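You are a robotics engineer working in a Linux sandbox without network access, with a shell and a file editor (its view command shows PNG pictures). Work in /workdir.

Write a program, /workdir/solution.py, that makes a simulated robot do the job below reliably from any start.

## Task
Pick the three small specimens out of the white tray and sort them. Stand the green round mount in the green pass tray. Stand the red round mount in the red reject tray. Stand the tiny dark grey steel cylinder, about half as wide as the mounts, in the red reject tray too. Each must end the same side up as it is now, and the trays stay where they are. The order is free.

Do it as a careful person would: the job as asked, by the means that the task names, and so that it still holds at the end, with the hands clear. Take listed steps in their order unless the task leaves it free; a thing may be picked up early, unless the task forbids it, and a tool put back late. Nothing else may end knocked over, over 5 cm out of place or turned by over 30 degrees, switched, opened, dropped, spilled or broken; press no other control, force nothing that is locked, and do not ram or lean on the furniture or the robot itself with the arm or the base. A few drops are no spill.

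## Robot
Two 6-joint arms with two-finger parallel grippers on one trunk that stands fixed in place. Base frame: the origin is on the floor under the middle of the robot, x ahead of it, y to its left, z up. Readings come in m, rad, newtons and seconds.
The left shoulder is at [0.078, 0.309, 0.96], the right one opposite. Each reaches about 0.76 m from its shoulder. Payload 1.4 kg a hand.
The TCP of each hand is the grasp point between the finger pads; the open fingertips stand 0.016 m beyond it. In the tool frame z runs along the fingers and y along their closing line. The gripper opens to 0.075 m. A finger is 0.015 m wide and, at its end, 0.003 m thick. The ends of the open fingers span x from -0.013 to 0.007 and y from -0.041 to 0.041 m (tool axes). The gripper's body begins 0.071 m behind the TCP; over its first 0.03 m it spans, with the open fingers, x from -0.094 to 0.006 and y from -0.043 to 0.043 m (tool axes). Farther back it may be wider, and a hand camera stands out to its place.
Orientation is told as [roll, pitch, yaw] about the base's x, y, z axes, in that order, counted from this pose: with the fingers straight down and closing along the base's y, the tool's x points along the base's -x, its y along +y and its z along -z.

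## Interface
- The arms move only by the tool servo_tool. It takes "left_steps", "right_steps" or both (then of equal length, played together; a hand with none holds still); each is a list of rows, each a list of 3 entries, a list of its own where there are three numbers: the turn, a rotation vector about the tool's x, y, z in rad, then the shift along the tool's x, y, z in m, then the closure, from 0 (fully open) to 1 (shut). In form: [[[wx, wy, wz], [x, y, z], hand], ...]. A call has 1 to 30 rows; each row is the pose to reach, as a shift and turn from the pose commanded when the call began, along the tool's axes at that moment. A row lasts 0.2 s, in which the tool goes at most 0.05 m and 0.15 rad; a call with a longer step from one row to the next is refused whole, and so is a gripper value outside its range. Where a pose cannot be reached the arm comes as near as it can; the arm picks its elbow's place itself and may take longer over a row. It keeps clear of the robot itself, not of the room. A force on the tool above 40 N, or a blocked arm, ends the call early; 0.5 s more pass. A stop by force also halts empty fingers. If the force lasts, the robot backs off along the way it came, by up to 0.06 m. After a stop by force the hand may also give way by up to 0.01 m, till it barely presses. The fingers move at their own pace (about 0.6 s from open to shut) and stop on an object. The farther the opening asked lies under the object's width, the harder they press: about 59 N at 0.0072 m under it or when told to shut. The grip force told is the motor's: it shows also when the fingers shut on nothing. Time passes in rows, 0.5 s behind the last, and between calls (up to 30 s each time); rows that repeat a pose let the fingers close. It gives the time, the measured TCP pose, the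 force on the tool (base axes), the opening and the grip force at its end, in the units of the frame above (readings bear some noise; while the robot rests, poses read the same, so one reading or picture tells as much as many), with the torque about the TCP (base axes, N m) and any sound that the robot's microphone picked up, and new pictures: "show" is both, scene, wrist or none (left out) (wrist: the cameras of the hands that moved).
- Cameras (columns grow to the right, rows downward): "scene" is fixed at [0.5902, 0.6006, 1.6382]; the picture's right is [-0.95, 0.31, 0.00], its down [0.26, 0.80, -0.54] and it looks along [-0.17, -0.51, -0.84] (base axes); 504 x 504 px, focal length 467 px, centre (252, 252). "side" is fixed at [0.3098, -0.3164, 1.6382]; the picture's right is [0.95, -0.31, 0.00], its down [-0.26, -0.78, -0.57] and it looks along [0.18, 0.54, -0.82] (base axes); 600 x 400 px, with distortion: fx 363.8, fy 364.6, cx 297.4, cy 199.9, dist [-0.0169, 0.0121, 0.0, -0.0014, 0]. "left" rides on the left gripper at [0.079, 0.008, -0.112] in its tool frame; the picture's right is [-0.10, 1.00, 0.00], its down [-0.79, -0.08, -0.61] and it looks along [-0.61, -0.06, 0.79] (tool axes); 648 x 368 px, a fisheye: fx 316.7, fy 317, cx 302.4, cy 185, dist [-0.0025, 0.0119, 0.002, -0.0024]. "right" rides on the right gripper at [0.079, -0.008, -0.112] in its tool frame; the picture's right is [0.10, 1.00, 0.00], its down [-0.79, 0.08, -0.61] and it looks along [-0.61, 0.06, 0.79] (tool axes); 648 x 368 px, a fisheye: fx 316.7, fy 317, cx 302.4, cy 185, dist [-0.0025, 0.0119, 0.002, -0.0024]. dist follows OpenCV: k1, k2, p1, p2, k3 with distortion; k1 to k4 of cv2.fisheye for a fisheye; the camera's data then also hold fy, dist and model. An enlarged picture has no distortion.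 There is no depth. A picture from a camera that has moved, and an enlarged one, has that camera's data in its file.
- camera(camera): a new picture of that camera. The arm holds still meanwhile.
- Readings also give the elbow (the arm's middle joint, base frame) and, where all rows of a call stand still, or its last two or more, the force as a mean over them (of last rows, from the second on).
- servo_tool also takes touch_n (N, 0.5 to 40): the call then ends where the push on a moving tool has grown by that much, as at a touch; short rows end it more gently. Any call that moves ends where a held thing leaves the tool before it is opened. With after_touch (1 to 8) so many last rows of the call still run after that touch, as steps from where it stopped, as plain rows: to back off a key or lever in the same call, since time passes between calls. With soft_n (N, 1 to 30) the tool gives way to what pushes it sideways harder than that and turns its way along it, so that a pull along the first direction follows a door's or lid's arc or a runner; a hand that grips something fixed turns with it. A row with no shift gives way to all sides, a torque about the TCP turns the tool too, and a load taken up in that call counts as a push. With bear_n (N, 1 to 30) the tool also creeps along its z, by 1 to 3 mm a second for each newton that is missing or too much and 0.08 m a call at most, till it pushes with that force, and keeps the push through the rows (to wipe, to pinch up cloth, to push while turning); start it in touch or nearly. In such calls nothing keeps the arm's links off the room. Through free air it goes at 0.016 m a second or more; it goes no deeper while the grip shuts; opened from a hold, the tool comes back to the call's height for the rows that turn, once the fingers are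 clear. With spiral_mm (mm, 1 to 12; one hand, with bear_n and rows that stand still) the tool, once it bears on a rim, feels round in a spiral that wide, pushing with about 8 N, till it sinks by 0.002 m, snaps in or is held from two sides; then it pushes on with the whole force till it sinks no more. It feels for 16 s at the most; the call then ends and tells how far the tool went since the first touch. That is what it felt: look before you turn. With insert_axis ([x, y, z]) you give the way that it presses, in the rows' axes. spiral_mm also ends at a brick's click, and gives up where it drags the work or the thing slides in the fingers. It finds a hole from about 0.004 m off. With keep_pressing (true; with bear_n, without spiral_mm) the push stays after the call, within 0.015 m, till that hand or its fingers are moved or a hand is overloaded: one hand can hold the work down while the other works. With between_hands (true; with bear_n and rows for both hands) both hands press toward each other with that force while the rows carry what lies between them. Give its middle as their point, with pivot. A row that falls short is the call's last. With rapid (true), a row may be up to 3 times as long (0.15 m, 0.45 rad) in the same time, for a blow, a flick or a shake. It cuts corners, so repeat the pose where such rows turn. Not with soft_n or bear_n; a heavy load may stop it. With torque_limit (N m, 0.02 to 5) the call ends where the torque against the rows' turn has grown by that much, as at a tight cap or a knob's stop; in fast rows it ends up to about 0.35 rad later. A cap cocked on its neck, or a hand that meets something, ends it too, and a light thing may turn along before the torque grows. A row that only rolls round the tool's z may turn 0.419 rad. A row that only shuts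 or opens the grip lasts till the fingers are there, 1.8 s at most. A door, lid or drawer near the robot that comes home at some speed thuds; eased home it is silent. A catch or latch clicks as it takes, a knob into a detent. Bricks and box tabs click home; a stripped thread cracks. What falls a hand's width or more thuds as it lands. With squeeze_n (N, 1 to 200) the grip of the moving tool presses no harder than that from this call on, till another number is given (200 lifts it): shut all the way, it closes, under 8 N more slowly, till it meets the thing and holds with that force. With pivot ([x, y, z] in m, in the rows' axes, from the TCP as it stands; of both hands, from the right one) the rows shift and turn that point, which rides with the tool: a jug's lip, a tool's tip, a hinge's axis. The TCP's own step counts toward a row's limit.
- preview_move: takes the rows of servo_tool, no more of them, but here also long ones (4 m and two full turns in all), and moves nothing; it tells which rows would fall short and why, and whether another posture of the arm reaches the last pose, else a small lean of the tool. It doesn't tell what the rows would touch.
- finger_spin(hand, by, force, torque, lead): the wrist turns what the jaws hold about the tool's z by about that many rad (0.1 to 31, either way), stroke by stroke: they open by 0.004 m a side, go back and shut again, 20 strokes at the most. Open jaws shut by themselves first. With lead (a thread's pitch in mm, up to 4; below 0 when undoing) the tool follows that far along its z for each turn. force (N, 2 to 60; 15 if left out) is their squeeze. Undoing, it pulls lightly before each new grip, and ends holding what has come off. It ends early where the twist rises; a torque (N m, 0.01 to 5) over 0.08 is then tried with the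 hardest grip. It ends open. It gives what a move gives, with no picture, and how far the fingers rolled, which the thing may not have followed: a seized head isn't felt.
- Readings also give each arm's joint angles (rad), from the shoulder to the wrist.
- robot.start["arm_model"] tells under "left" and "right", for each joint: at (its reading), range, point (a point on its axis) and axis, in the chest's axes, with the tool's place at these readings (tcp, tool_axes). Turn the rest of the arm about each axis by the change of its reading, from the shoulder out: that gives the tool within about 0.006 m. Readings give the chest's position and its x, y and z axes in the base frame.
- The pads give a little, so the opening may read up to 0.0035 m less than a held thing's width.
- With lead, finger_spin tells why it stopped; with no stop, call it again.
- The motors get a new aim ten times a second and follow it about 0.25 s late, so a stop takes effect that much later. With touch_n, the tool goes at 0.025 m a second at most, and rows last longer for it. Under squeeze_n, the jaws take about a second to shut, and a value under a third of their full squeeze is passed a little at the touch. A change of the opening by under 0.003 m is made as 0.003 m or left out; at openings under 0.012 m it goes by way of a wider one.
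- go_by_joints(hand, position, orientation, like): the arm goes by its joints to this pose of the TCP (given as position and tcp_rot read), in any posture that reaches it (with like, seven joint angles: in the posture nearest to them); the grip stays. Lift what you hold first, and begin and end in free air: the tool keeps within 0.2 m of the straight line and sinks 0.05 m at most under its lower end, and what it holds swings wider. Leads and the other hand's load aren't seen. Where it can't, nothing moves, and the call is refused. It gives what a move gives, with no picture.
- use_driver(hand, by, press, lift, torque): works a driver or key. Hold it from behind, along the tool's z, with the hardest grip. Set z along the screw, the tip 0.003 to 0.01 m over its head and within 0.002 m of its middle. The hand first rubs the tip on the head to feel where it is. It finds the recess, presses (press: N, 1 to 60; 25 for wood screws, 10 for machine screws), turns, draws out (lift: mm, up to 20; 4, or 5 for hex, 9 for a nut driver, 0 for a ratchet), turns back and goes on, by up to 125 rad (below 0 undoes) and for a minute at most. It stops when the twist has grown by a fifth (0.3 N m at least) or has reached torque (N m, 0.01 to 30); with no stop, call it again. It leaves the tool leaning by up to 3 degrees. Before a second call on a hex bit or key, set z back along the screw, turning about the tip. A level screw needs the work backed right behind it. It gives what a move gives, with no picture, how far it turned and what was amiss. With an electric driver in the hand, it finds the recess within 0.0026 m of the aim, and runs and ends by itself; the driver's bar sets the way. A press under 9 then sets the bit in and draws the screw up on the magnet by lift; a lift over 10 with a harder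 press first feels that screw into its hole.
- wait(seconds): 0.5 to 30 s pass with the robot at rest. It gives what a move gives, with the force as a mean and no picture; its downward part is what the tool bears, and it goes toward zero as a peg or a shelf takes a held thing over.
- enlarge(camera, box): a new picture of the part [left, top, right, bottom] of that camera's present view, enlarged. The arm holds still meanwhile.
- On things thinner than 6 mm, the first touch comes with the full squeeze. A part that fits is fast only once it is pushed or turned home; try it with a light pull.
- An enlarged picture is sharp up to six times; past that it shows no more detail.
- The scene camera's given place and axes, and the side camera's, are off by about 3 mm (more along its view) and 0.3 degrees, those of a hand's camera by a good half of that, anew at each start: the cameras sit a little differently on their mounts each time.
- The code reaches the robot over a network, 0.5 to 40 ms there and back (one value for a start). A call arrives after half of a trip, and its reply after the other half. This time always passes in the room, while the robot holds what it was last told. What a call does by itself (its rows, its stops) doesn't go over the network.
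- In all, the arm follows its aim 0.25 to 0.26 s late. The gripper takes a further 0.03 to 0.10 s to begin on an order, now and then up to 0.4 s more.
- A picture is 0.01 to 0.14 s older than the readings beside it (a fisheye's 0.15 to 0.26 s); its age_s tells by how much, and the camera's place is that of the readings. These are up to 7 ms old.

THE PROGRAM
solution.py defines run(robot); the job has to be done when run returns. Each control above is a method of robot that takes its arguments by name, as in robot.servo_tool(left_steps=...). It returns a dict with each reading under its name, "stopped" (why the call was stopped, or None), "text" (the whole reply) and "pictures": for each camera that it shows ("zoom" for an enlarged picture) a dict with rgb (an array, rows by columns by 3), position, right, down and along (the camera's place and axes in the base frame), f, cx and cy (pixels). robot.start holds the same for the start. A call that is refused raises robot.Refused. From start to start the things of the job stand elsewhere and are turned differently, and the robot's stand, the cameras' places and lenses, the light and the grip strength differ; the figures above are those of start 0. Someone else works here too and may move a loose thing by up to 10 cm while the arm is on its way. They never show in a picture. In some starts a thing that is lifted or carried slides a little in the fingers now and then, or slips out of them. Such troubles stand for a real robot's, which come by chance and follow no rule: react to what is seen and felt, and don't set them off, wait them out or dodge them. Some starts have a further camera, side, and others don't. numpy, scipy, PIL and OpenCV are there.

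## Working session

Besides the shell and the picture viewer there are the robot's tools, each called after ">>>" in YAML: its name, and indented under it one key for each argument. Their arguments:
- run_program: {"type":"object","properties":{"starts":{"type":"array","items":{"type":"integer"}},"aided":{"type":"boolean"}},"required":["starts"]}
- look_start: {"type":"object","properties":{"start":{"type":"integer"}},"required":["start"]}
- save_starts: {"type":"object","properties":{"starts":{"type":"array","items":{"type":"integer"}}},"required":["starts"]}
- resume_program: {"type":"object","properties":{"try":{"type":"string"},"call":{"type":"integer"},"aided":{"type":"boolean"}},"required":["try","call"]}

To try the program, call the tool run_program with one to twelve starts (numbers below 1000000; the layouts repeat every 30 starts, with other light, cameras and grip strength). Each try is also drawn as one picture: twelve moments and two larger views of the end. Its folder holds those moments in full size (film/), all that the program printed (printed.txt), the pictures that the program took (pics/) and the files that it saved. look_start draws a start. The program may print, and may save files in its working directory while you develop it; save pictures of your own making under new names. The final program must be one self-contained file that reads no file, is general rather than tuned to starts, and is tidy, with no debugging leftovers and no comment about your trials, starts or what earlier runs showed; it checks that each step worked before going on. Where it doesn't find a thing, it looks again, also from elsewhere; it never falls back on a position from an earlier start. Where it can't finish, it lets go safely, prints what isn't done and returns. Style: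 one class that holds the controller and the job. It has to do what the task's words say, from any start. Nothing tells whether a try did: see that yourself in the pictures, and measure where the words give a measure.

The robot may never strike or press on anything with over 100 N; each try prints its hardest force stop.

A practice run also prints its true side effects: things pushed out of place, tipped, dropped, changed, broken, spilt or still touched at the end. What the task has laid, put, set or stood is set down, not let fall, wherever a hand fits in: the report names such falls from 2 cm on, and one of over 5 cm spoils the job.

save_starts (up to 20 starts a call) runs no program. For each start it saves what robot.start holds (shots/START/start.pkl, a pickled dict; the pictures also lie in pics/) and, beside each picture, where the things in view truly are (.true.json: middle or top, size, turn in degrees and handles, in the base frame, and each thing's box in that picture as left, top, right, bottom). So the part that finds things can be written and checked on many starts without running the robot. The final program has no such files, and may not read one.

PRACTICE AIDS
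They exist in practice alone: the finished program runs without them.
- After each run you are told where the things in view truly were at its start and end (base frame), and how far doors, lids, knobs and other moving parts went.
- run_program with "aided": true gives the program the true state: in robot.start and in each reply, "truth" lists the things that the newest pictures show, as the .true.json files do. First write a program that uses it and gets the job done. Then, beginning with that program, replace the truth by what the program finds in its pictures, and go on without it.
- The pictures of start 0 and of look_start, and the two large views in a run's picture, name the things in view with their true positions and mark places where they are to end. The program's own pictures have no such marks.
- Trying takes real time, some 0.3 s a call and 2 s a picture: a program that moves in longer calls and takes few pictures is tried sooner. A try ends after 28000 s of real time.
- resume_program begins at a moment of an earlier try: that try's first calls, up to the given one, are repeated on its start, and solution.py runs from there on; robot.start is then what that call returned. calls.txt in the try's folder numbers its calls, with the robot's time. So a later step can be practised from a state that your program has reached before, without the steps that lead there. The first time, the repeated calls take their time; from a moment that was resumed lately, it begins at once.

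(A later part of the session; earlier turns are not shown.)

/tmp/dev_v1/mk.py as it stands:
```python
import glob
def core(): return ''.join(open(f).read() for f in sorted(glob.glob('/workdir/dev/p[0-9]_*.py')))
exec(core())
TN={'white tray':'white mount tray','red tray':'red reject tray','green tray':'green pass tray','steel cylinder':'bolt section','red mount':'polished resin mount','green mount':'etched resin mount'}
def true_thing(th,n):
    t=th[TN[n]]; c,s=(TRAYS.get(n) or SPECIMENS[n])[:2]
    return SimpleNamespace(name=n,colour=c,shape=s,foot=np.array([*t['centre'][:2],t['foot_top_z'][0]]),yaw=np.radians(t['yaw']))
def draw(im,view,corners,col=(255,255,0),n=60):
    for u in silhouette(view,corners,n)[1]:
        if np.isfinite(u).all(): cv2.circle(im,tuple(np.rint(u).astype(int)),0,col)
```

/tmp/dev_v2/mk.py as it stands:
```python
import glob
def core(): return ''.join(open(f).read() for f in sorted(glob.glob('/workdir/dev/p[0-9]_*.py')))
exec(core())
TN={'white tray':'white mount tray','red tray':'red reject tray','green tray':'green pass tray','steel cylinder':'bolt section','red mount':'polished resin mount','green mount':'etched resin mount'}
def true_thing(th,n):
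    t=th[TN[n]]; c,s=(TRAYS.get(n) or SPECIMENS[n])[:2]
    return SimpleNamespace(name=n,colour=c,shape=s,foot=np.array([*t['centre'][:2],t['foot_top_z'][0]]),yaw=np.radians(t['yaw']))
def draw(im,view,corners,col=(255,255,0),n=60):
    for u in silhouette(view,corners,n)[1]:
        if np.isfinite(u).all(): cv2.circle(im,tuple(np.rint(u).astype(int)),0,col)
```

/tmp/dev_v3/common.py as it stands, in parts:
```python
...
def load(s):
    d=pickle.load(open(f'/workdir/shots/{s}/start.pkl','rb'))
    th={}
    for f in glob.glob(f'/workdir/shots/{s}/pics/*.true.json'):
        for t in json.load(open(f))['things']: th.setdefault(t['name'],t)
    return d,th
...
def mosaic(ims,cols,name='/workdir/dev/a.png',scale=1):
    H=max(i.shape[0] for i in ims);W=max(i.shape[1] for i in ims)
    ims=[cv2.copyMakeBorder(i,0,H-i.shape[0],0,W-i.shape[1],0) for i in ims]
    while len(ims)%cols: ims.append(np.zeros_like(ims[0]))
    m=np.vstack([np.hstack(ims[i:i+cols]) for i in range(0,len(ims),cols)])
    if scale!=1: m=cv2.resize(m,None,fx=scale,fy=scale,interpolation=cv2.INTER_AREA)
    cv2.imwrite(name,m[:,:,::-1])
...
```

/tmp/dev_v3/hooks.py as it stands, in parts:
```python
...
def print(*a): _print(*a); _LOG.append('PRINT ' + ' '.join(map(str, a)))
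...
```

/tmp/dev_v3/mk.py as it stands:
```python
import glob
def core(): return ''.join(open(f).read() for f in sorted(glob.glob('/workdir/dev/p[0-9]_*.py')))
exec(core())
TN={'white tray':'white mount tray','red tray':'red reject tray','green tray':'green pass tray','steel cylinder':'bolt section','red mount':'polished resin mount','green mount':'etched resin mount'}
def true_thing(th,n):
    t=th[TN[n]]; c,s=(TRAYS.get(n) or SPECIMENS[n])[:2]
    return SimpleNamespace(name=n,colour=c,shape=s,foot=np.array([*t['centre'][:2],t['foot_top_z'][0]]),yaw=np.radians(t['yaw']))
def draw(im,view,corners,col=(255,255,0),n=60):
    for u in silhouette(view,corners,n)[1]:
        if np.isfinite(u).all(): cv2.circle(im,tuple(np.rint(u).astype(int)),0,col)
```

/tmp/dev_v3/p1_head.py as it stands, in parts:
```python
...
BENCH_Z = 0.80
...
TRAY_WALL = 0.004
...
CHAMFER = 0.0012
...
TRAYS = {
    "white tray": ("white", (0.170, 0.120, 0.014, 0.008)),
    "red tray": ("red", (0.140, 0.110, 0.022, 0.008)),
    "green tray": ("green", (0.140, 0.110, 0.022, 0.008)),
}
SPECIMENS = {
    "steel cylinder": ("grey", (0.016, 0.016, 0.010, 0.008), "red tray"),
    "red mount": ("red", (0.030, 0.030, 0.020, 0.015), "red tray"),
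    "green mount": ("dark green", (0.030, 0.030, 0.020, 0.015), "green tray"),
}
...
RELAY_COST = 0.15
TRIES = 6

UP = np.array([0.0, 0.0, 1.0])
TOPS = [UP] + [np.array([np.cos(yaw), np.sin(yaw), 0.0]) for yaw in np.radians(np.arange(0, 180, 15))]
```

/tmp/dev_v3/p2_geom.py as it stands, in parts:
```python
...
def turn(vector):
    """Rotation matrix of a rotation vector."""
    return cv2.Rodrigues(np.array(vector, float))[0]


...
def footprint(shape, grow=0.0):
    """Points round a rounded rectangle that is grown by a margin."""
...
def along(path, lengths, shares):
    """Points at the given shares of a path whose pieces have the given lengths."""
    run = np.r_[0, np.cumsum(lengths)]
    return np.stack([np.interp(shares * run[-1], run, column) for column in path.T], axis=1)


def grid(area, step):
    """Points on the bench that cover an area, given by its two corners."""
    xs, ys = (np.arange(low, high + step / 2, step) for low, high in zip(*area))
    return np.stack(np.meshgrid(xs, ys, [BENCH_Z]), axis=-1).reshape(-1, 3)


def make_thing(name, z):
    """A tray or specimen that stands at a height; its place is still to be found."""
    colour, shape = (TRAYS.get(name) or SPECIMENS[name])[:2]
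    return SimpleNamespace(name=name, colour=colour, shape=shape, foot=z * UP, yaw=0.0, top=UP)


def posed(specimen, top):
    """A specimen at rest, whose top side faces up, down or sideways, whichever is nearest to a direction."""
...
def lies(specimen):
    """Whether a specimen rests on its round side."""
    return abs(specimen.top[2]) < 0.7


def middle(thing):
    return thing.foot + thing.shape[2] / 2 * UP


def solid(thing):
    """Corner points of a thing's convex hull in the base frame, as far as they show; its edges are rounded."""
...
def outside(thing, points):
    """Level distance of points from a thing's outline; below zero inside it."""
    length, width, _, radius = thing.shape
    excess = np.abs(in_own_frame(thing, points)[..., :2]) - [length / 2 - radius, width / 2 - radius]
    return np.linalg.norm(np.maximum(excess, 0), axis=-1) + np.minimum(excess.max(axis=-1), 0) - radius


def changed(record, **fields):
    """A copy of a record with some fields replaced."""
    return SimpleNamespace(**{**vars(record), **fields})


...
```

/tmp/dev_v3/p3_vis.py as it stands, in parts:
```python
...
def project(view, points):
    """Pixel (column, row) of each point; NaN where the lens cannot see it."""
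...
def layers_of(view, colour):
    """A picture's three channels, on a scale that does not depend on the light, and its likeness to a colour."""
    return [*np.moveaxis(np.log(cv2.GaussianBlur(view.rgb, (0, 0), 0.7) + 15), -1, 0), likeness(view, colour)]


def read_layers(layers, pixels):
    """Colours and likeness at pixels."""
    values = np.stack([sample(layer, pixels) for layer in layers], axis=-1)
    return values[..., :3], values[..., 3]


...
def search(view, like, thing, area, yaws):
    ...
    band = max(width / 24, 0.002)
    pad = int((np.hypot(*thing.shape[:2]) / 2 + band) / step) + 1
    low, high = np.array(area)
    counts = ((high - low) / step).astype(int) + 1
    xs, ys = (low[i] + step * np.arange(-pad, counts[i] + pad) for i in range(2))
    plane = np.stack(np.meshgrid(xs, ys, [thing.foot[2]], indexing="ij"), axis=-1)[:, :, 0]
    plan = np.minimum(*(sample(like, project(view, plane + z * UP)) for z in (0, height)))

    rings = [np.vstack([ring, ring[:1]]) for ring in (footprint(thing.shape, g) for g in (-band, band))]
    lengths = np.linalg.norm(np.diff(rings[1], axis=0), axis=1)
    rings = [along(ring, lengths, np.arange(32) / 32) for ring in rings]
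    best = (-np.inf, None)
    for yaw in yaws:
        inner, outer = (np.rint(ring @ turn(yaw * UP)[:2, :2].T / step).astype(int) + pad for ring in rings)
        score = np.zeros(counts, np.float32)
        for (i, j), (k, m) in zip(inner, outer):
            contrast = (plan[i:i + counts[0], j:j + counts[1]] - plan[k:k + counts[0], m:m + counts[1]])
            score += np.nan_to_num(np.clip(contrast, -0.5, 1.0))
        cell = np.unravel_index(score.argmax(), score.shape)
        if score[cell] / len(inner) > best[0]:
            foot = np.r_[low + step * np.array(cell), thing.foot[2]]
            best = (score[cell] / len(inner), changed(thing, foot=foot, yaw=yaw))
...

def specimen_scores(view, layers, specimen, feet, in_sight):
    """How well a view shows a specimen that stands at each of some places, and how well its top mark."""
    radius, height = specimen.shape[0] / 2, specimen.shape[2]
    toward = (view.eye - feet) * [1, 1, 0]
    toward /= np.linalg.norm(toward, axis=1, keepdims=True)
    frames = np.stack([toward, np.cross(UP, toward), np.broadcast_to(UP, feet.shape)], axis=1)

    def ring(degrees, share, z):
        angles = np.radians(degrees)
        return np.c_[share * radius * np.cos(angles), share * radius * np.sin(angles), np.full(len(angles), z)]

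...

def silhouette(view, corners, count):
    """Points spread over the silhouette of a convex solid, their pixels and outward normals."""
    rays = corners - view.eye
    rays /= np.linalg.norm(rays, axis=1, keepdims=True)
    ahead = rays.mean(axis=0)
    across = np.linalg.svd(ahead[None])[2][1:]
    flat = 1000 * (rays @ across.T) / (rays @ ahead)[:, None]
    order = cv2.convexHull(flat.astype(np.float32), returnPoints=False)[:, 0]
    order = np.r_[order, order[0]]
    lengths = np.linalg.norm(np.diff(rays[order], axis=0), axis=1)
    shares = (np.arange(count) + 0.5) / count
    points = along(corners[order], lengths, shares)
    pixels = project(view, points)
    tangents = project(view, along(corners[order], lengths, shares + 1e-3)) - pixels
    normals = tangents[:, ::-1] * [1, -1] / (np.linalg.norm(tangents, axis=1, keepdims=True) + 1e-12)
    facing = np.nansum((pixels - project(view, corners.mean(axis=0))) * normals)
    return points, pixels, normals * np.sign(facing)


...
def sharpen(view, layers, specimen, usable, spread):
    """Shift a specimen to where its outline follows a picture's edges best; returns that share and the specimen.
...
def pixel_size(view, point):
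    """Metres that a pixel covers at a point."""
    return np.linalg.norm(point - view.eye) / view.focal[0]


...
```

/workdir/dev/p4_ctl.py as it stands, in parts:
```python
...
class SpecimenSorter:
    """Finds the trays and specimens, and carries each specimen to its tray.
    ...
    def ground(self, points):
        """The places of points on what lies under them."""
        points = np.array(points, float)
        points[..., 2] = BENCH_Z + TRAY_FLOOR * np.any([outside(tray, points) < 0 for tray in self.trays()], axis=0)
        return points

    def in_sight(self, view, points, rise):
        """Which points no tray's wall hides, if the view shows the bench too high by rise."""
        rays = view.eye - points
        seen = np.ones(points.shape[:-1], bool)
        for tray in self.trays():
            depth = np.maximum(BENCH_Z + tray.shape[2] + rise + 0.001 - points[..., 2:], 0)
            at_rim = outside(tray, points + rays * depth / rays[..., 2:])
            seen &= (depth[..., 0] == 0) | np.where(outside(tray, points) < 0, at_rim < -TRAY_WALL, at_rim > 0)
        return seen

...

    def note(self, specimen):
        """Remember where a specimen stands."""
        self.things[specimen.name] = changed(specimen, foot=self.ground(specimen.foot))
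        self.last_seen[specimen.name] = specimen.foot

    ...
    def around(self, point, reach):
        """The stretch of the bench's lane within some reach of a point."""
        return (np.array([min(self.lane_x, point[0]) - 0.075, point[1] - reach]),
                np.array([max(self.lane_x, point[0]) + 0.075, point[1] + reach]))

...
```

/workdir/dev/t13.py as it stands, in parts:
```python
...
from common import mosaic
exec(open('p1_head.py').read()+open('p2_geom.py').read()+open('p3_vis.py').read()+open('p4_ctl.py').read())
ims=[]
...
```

```bash
cd /workdir/dev; python3 - <<'E'
s=open('p3_vis.py').read()
old=s[s.index("def specimen_scores("):s.index("def silhouette(")]
new='''def ring(specimen, degrees, share, level):
    """Points round a specimen's axis, at a share of its radius; level runs from -1 to 1 between its faces."""
    diameter, _, thickness, _ = SPECIMENS[specimen.name][1]
    angles = np.radians(degrees)
    return np.c_[share * diameter * np.cos(angles), share * diameter * np.sin(angles),
                 np.full(len(angles), level * thickness)] / 2


def facing_frames(view, specimen, middles):
    """A specimen's axes, as rows, at each of some places: toward the eye, across, and out of the face in view."""
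    toward = view.eye - middles
    axis = np.copysign(1, toward @ specimen.top)[:, None] * specimen.top
    across = np.cross(axis, toward)
    across /= np.linalg.norm(across, axis=1, keepdims=True)
    return np.stack([np.cross(across, axis), across, axis], axis=1)


def specimen_scores(view, layers, specimen, feet, in_sight):
    """How well a view shows a specimen that rests at each of some places, and how well a mark on its face."""
    middles = feet + specimen.shape[2] / 2 * UP
    frames = facing_frames(view, specimen, middles)
    edge = 1 - CHAMFER / SPECIMENS[specimen.name][1][2]

    def read(points):
        return read_layers(layers, project(view, middles[:, None] + points @ frames))

    outline = np.vstack([ring(specimen, range(120, 241, 30), 1, edge), ring(specimen, range(-60, 61, 30), 1, 1 - 2 * edge),
                         *(ring(specimen, [-90, 90], 1, level) for level in (-0.6, 0, 0.6))])
    (core, core_like), (inner, _), (outer, _), (around, _) = (read(scale * outline) for scale in (0.84, 0.94, 1.06, 1.16))
    edges = np.tanh(np.linalg.norm(core - around, axis=-1) / 0.5) + np.tanh(np.linalg.norm(inner - outer, axis=-1) / 0.3)
    flank, flank_like = read(np.vstack([ring(specimen, [-50, 0, 50], 1, level) for level in (0.2, 0.5)]))
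    face, face_like = read(np.vstack([ring(specimen, range(0, 360, 40), share, 1) for share in (0.15, 0.4)]))
    if specimen.colour == "grey":
        own = (around.max(axis=-1) - core.max(axis=-1)) / 0.4
        own[:, :5] = 2 - np.ptp(core[:, :5], axis=-1) / 0.3
        mark = (face.min(axis=-1).mean(axis=1) - flank.max(axis=-1).mean(axis=1)) / 0.5
    else:
        own = np.minimum(core_like, flank_like.mean(axis=1, keepdims=True))
        mark = 2 - 2 * np.quantile(face_like, 0.25, axis=1) / np.maximum(flank_like.mean(axis=1), 0.1)
    seen = in_sight(middles[:, None] + outline @ frames)
    body = np.sum(seen * np.nan_to_num(edges / 2 * np.clip(own, 0, 1)), axis=1) / np.maximum(seen.sum(axis=1), 11)
    return body, np.nan_to_num(np.clip(mark, 0, 1))


def face_features(view, layers, specimen):
    frame = facing_frames(view, specimen, middle(specimen)[None])[0]
    face = np.vstack([ring(specimen, range(0, 360, 20), share, 1) for share in (0.1, 0.2, 0.3, 0.4)])
    flank = np.vstack([ring(specimen, range(-60, 61, 20), 1, level) for level in (0, 0.4)])
    face, flank = (read_layers(layers, project(view, middle(specimen) + points @ frame))[0].min(axis=-1) for points in (face, flank))
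    low, mid, high = np.nanquantile(face, [0.15, 0.5, 0.85])
    v = view.eye - middle(specimen)
    return high - low, mid - np.nanquantile(flank, 0.3), frame[2] @ v / np.linalg.norm(v)


'''
s=s.replace(old,new).replace("1 - 2 * edge),","1 - 2 * edge),")
s=s.replace("ring(specimen, range(-60, 61, 30), 1, 1 - 2 * edge)","ring(specimen, range(-60, 61, 30), 1, 1 - 2 * edge)")
s=s.replace("    rings = [np.vstack([ring, ring[:1]]) for ring in (footprint(thing.shape, g) for g in (-band, band))]","    rings = [np.vstack([path, path[:1]]) for path in (footprint(thing.shape, grow) for grow in (-band, band))]")
s=s.replace("rings = [along(ring, lengths, np.arange(32) / 32) for ring in rings]","rings = [along(path, lengths, np.arange(32) / 32) for path in rings]")
s=s.replace("(np.rint(ring @ turn(yaw * UP)[:2, :2].T / step).astype(int) + pad for ring in rings)","(np.rint(path @ turn(yaw * UP)[:2, :2].T / step).astype(int) + pad for path in rings)")
open('p3_vis.py','w').write(s)

s=open('p4_ctl.py').read()
old=s[s.index("    def in_sight("):s.index("    def note(self, specimen):")]
new='''    def in_sight(self, eye, points, name, rise=0.0):
        """Which points of a specimen no wall or other specimen hides, if all stands higher by rise."""
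        rays = eye - points
        seen = np.ones(points.shape[:-1], bool)
        for thing in self.things.values():
            to_top = np.maximum(thing.foot[2] + thing.shape[2] + rise + 0.001 - points[..., 2], 0) / rays[..., 2]
            if thing.name in TRAYS:
                at_rim = outside(thing, points + rays * to_top[..., None])
                seen &= (to_top == 0) | np.where(outside(thing, points) < 0, at_rim < -TRAY_WALL, at_rim > 0)
            elif thing.name != name:
                to_axis = np.sum((thing.foot - points)[..., :2] * rays[..., :2], axis=-1) / np.sum(rays[..., :2] ** 2, axis=-1)
                seen &= outside(thing, points + rays * np.clip(to_axis, 0, to_top)[..., None]) > 0
        return seen

    def spot(self, view, name, area, tops, rises=(0.0,)):
        """A specimen in an area of a view, or None; tops are the poses, rises the heights to allow for."""
        specimen = make_thing(name, BENCH_Z)
        layers = layers_of(view, specimen.colour)
        step = specimen.shape[0] / 12
        feet = self.ground(grid(area, step))
        free = (feet[:, 0] < self.back_x + 0.015) | (feet[:, 2] > BENCH_Z)
        for thing in self.things.values():
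            if thing.name in SPECIMENS and thing.name != name and specimen.colour == "grey":
                free &= outside(thing, feet) > 0.003
        if not free.any():
            return None
        mark_weight = 0.0 if name in self.upset else 0.4

        def best(guess, feet, rise):
            body, mark = specimen_scores(view, layers, guess, feet + rise * UP,
                                         lambda points: self.in_sight(view.eye, points, name, rise))
            scores = body * (1 - mark_weight + mark_weight * mark)
            return scores.max(), feet[scores.argmax()], rise

        fits = []
        for top in tops:
            guess = posed(specimen, top)
            _, foot, rise = max((best(guess, feet[free], rise) for rise in rises), key=lambda entry: entry[0])
            score, foot, rise = best(guess, self.ground(grid((foot[:2] - step, foot[:2] + step), step / 3)), rise)
            starts = [foot + rise * UP]
            if name in self.things and outside(self.things[name], foot) < 0:
                starts.append(self.things[name].foot)
            for start in starts:
                share, fitted = sharpen(view, layers, changed(guess, foot=start),
                                        lambda points: self.in_sight(view.eye, points, name), max(0.0015, *rises))
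                fits.append((score + share, fitted, score, share))
        quality, specimen, score, share = max(fits, key=lambda entry: entry[0])
        specimen.dbg = (score, [share, max([f[0] for f in fits if lies(f[1]) != lies(specimen)], default=0)])
        specimen.ff = face_features(view, layers, specimen)
        return specimen if quality > QUALITY else None

'''
s=s.replace(old,new)
open('p4_ctl.py','w').write(s)
s=open('p1_head.py').read()
s=s.replace("TRIES = 6\n","TRIES = 6\nQUALITY = 0.5\n")
open('p1_head.py','w').write(s)
E
sed -i 's/ring(specimen, range(-60, 61, 30), 1, 1 - 2 \* edge)/ring(specimen, range(-60, 61, 30), 1, 1 - 2 * edge)/' p3_vis.py
cat > t22.py <<'E'
# dropped specimens: pose search on all views
import pickle,glob,sys,time
from mk import *
from common import mosaic
ims=[]
for f in sorted(glob.glob(f'../runs/{sys.argv[1]}/drops.pkl')):
    for e in pickle.load(open(f,'rb')):
        c=np.array(e['truth']['centre']); n=e['name']; row=[]; t=time.time()
        for k,v in e['views']:
            v.rgb=v.rgb.astype(np.float32)
            S=SpecimenSorter.__new__(SpecimenSorter); S.things={k:t for k,t in e['things'].items() if k in TRAYS}; S.back_x=e['back_x']; S.lane_x=S.back_x-0.06; S.upset={n}
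            area=(c[:2]-0.025,c[:2]+0.025) if k=='close' else S.around(c,0.09)
            o=S.spot(v,n,area,TOPS,np.arange(-0.009, 0.01, 0.003) if k=='close' else (0.0,))
            im=v.rgb.astype(np.uint8).copy()
            if o:
                cv2.polylines(im,[np.int32(silhouette(v,solid(o),60)[1]*16)],True,(255,255,0),1,cv2.LINE_AA,4)
                row.append(f"{k[0]} {np.linalg.norm((middle(o)-c)[:2])*1000:3.0f}mm {'L%3.0f'%np.degrees(o.yaw) if lies(o) else 'U   '} {o.dbg[0]*100:.0f}+{o.dbg[1][0]*100:.0f}/{o.dbg[1][1]*100:3.0f} {o.ff[0]:.1f},{o.ff[1]:.1f},{o.ff[2]:.1f}")
            else: row.append('-')
            p=project(v,c); w=int(0.035/pixel_size(v,c))
            im=cv2.resize(cv2.getRectSubPix(im,(2*w,2*w),tuple(map(float,p))),(160,160),interpolation=cv2.INTER_AREA)
            ims.append(im[::-1,::-1] if k!='fixed' else im)
        print(f"{f.split('/')[2][-2:]}{n[0]}{e['truth']['tilt']:3}",' | '.join(row),round(time.time()-t))
mosaic(ims,8)
E
grep -n "edge" p3_vis.py | head -5
```

```text
43:    """How much each pixel looks like a colour; a clear edge is a step of one or more."""
141:    edge = 1 - CHAMFER / SPECIMENS[specimen.name][1][2]
146:    outline = np.vstack([ring(specimen, range(120, 241, 30), 1, edge), ring(specimen, range(-60, 61, 30), 1, 1 - 2 * edge),
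149:    edges = np.tanh(np.linalg.norm(core - around, axis=-1) / 0.5) + np.tanh(np.linalg.norm(inner - outer, axis=-1) / 0.3)
160:    body = np.sum(seen * np.nan_to_num(edges / 2 * np.clip(own, 0, 1)), axis=1) / np.maximum(seen.sum(axis=1), 11)
```

```bash
cd /workdir/dev; sed -i 's/1, 1 - 2 \* edge)/1, -edge)/' p3_vis.py; python3 t22.py '011*' 2>&1 | grep -v Warn
```

```text
42s 90 f   5mm L165 77+71/127 0.1,-0.3,0.2 | f   3mm L165 78+69/124 0.1,0.7,0.2 | w   5mm L165 67+69/119 0.2,0.9,0.7 | c   4mm L165 78+71/110 0.2,0.6,0.8 24
42r180 f   4mm U    92+82/153 1.0,2.0,0.8 | f   2mm U    77+67/134 1.0,2.0,0.7 | w  60mm L 75 70+69/138 0.5,0.6,0.4 | c  22mm L 90 79+46/110 1.0,0.1,0.1 8
42g 90 f   6mm L165 77+71/108 0.5,0.1,0.3 | f   3mm L165 94+79/123 0.1,0.3,0.2 | w   4mm L165 74+87/134 0.3,0.9,0.7 | c   3mm L165 89+81/130 0.3,0.7,0.8 7
43s180 f   5mm U    93+88/157 0.0,1.3,0.8 | f   2mm U    94+92/159 0.0,1.0,0.6 | w   4mm U    62+82/134 0.1,0.9,0.5 | c   3mm U    99+94/141 0.1,1.0,0.5 22
43r  0 f   5mm U    76+73/135 0.0,1.9,0.7 | f   3mm U    88+81/149 0.0,2.2,0.6 | w  36mm L 75 74+63/132 0.1,0.0,0.3 | c   1mm U    83+65/128 0.1,1.7,0.5 6
43g  0 f   6mm U    95+93/164 0.8,1.6,0.8 | f   7mm L 90 76+67/143 0.5,-0.6,0.8 | w   6mm U    65+79/142 0.5,1.5,0.5 | c   0mm U    87+87/137 1.1,1.0,0.5 7
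46s  0 f   6mm U    81+77/123 0.1,1.9,0.8 | f   4mm U    86+75/113 0.1,2.1,0.9 | w   7mm U    89+73/135 0.0,1.8,0.5 | c   1mm U    96+73/118 0.1,1.8,0.5 22
46r180 f   6mm U    85+75/133 1.0,2.0,0.8 | f   3mm U    97+87/167 0.8,2.0,0.8 | w  95mm L165 75+60/132 1.1,0.4,0.8 | c  32mm U    83+64/126 1.3,1.0,0.4 8
46g180 f   6mm U    77+62/133 0.0,0.9,0.7 | f   3mm U    93+81/132 0.1,1.0,0.9 | w   7mm U    97+85/178 0.1,1.0,0.4 | c   1mm U    99+82/145 0.0,0.5,0.5 6
49s180 f   4mm U    92+93/163 0.1,0.7,0.7 | f   3mm U    89+89/165 0.1,0.7,0.7 | w  10mm L 60 76+81/150 0.7,0.5,0.2 | c   8mm U    93+67/146 0.1,1.0,0.5 22
49r 90 f   4mm L 90 98+85/119 0.2,1.0,0.5 | f   3mm L 90 97+93/132 0.2,1.0,0.6 | w   5mm L 90 92+81/143 0.4,-0.4,0.3 | c   8mm L 90 90+86/127 0.1,0.1,0.0 8
49g 90 f   3mm L105 99+85/158 1.0,0.1,0.7 | f   3mm L105 98+82/170 1.0,0.1,0.7 | w   9mm L 90 74+78/133 0.4,0.2,0.2 | c  25mm L105 97+75/120 0.7,0.2,0.2 7
```

View /workdir/dev/a.png

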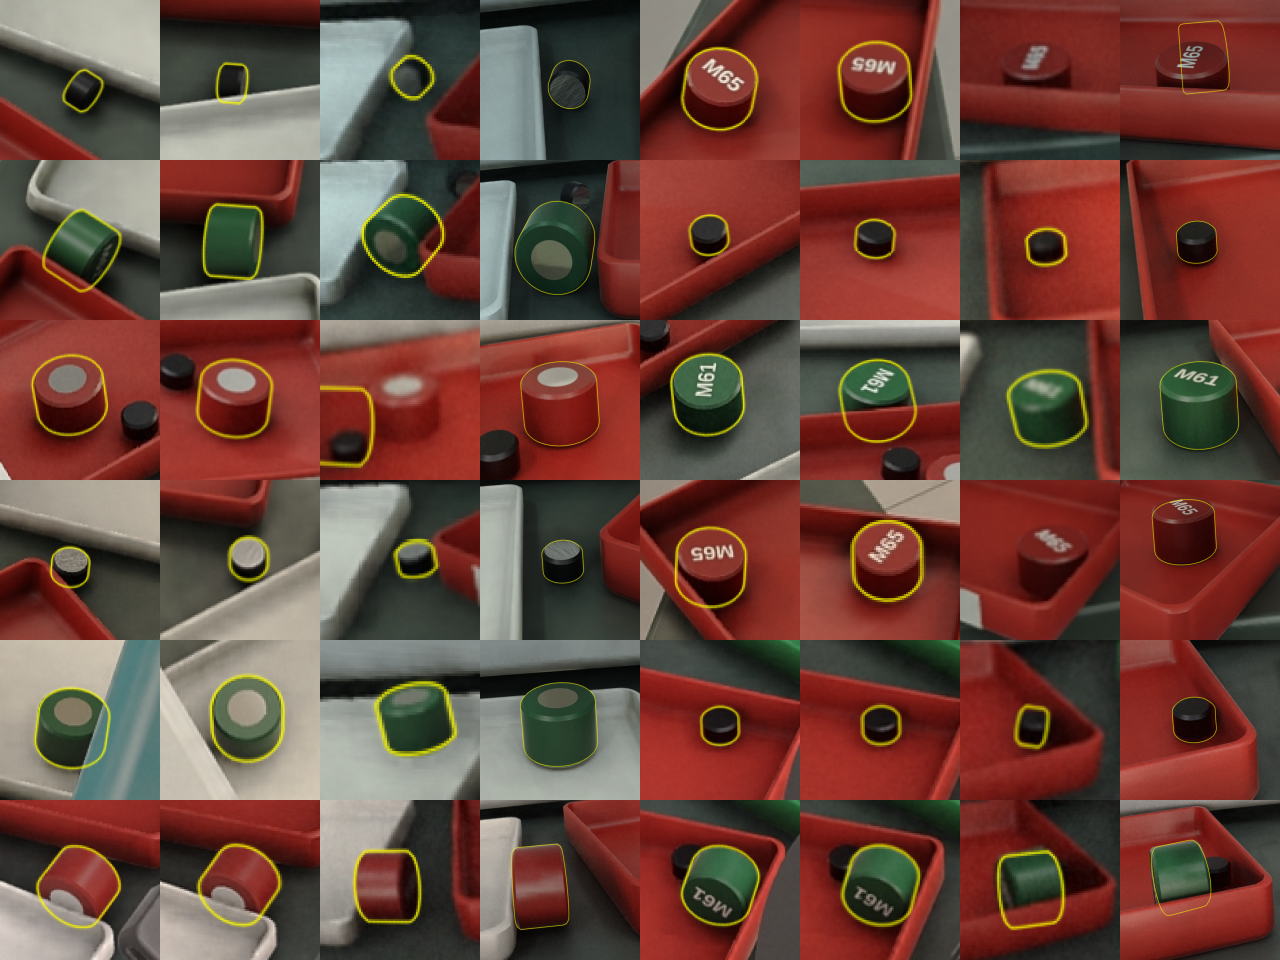

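```bash
cd /workdir/dev; (for r in ../runs/010_*; do python3 replay.py $r >/dev/null; done) ; cat > t23.py <<'E'
import pickle,sys,glob,time
from mk import *
import warnings; warnings.simplefilter('ignore')
def feats(v,o):
    L=layers_of(v,o.colour); f=face_features(v,L,o)
    frame = facing_frames(v, o, middle(o)[None])[0]
    face = np.vstack([ring(o, range(0, 360, 20), share, 1) for share in (0.1, 0.2, 0.3, 0.4)])
    b=np.nanmedian(read_layers(L, project(v, middle(o) + face @ frame))[0].min(axis=-1))
    return f[0],f[1],b-np.quantile(np.min(L[:3],axis=0),0.98),b
R={}
for f in sorted(glob.glob('../runs/0[01][089]*/spots.pkl')):
    for e in pickle.load(open(f,'rb')):
        if e['fn']!='spot' or e['out'] is None: continue
        v,n,area=e['args'][:3]; k='fixed' if v.eye[2]>1.3 else 'wide' if v.model=='fisheye' else 'close'
        if k!='fixed' or ('009_start1' in f and n[0]=='r' and e['i']>140): continue
        o=e['out']; o.top=UP
        R.setdefault((n,'top'),[]).append(feats(v,o))
for f in sorted(glob.glob(f'../runs/011*/drops.pkl')):
    for e in pickle.load(open(f,'rb')):
        if e['truth']['tilt']==90: continue
        c=np.array(e['truth']['centre']); n=e['name']
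        for k,v in e['views'][:2]:
            v.rgb=v.rgb.astype(np.float32)
            S=SpecimenSorter.__new__(SpecimenSorter); S.things={k:t for k,t in e['things'].items() if k in TRAYS}; S.back_x=e['back_x']; S.upset={n}
            o=S.spot(v,n,(c[:2]-0.015,c[:2]+0.015),[UP])
            R.setdefault((n,'top' if e['truth']['tilt']==0 else 'under'),[]).append(feats(v,o))
for k in sorted(R):
    a=np.array(R[k]); print(k,len(a)); print(np.quantile(a,[0,.05,.5,.95,1],axis=0).T.round(2))
E
python3 t23.py
```

```text
('green mount', 'top') 53
[[ 0.78  0.86  1.03  1.16  1.24]
 [ 0.34  0.4   1.06  1.87  2.01]
 [-0.9  -0.84 -0.42 -0.07 -0.01]
 [ 4.41  4.5   4.86  5.02  5.06]]
('green mount', 'under') 2
[[ 0.02  0.02  0.04  0.07  0.07]
 [ 0.91  0.92  0.95  0.98  0.98]
 [-0.87 -0.84 -0.58 -0.32 -0.29]
 [ 4.72  4.74  4.87  5.01  5.02]]
('red mount', 'top') 49
[[ 0.01  0.01  0.01  0.2   0.86]
 [ 0.67  0.78  1.77  2.08  2.18]
 [-0.62 -0.55 -0.4  -0.19 -0.16]
 [ 4.75  4.8   4.93  5.16  5.19]]
('red mount', 'under') 4
[[ 0.81  0.83  0.96  0.98  0.99]
 [ 2.02  2.02  2.03  2.04  2.04]
 [-0.36 -0.36 -0.35 -0.29 -0.28]
 [ 4.82  4.84  4.93  4.96  4.96]]
('steel cylinder', 'top') 50
[[ 0.05  0.05  0.07  0.1   0.11]
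 [ 0.94  1.    1.74  2.18  2.36]
 [-0.74 -0.6  -0.45 -0.13 -0.12]
 [ 4.68  4.76  4.86  5.09  5.15]]
('steel cylinder', 'under') 4
[[ 0.03  0.03  0.04  0.09  0.09]
 [ 0.65  0.66  0.88  1.3   1.34]
 [-1.84 -1.83 -1.66 -1.27 -1.23]
 [ 3.52  3.53  3.75  4.1   4.14]]
```

```bash
cd /workdir/dev; sed -i 's/b=np.nanmedian(\(.*\))$/b=np.nanquantile(\1,0.25)/' t23.py; sed -i 's/return f\[0\],f\[1\],b-/return b-/' t23.py; python3 t23.py
```

```text
('green mount', 'top') 53
[[-1.32 -1.22 -0.88 -0.54 -0.49]
 [ 4.12  4.15  4.41  4.6   4.72]]
('green mount', 'under') 2
[[-0.88 -0.85 -0.59 -0.34 -0.31]
 [ 4.72  4.73  4.86  4.99  5.  ]]
('red mount', 'top') 49
[[-1.04 -0.58 -0.43 -0.2  -0.16]
 [ 4.37  4.79  4.92  5.12  5.17]]
('red mount', 'under') 4
[[-0.84 -0.84 -0.74 -0.65 -0.64]
 [ 4.33  4.35  4.52  4.63  4.64]]
('steel cylinder', 'top') 50
[[-0.76 -0.63 -0.48 -0.14 -0.13]
 [ 4.64  4.73  4.84  5.07  5.13]]
('steel cylinder', 'under') 4
[[-1.89 -1.88 -1.68 -1.28 -1.24]
 [ 3.47  3.49  3.74  4.09  4.13]]
```

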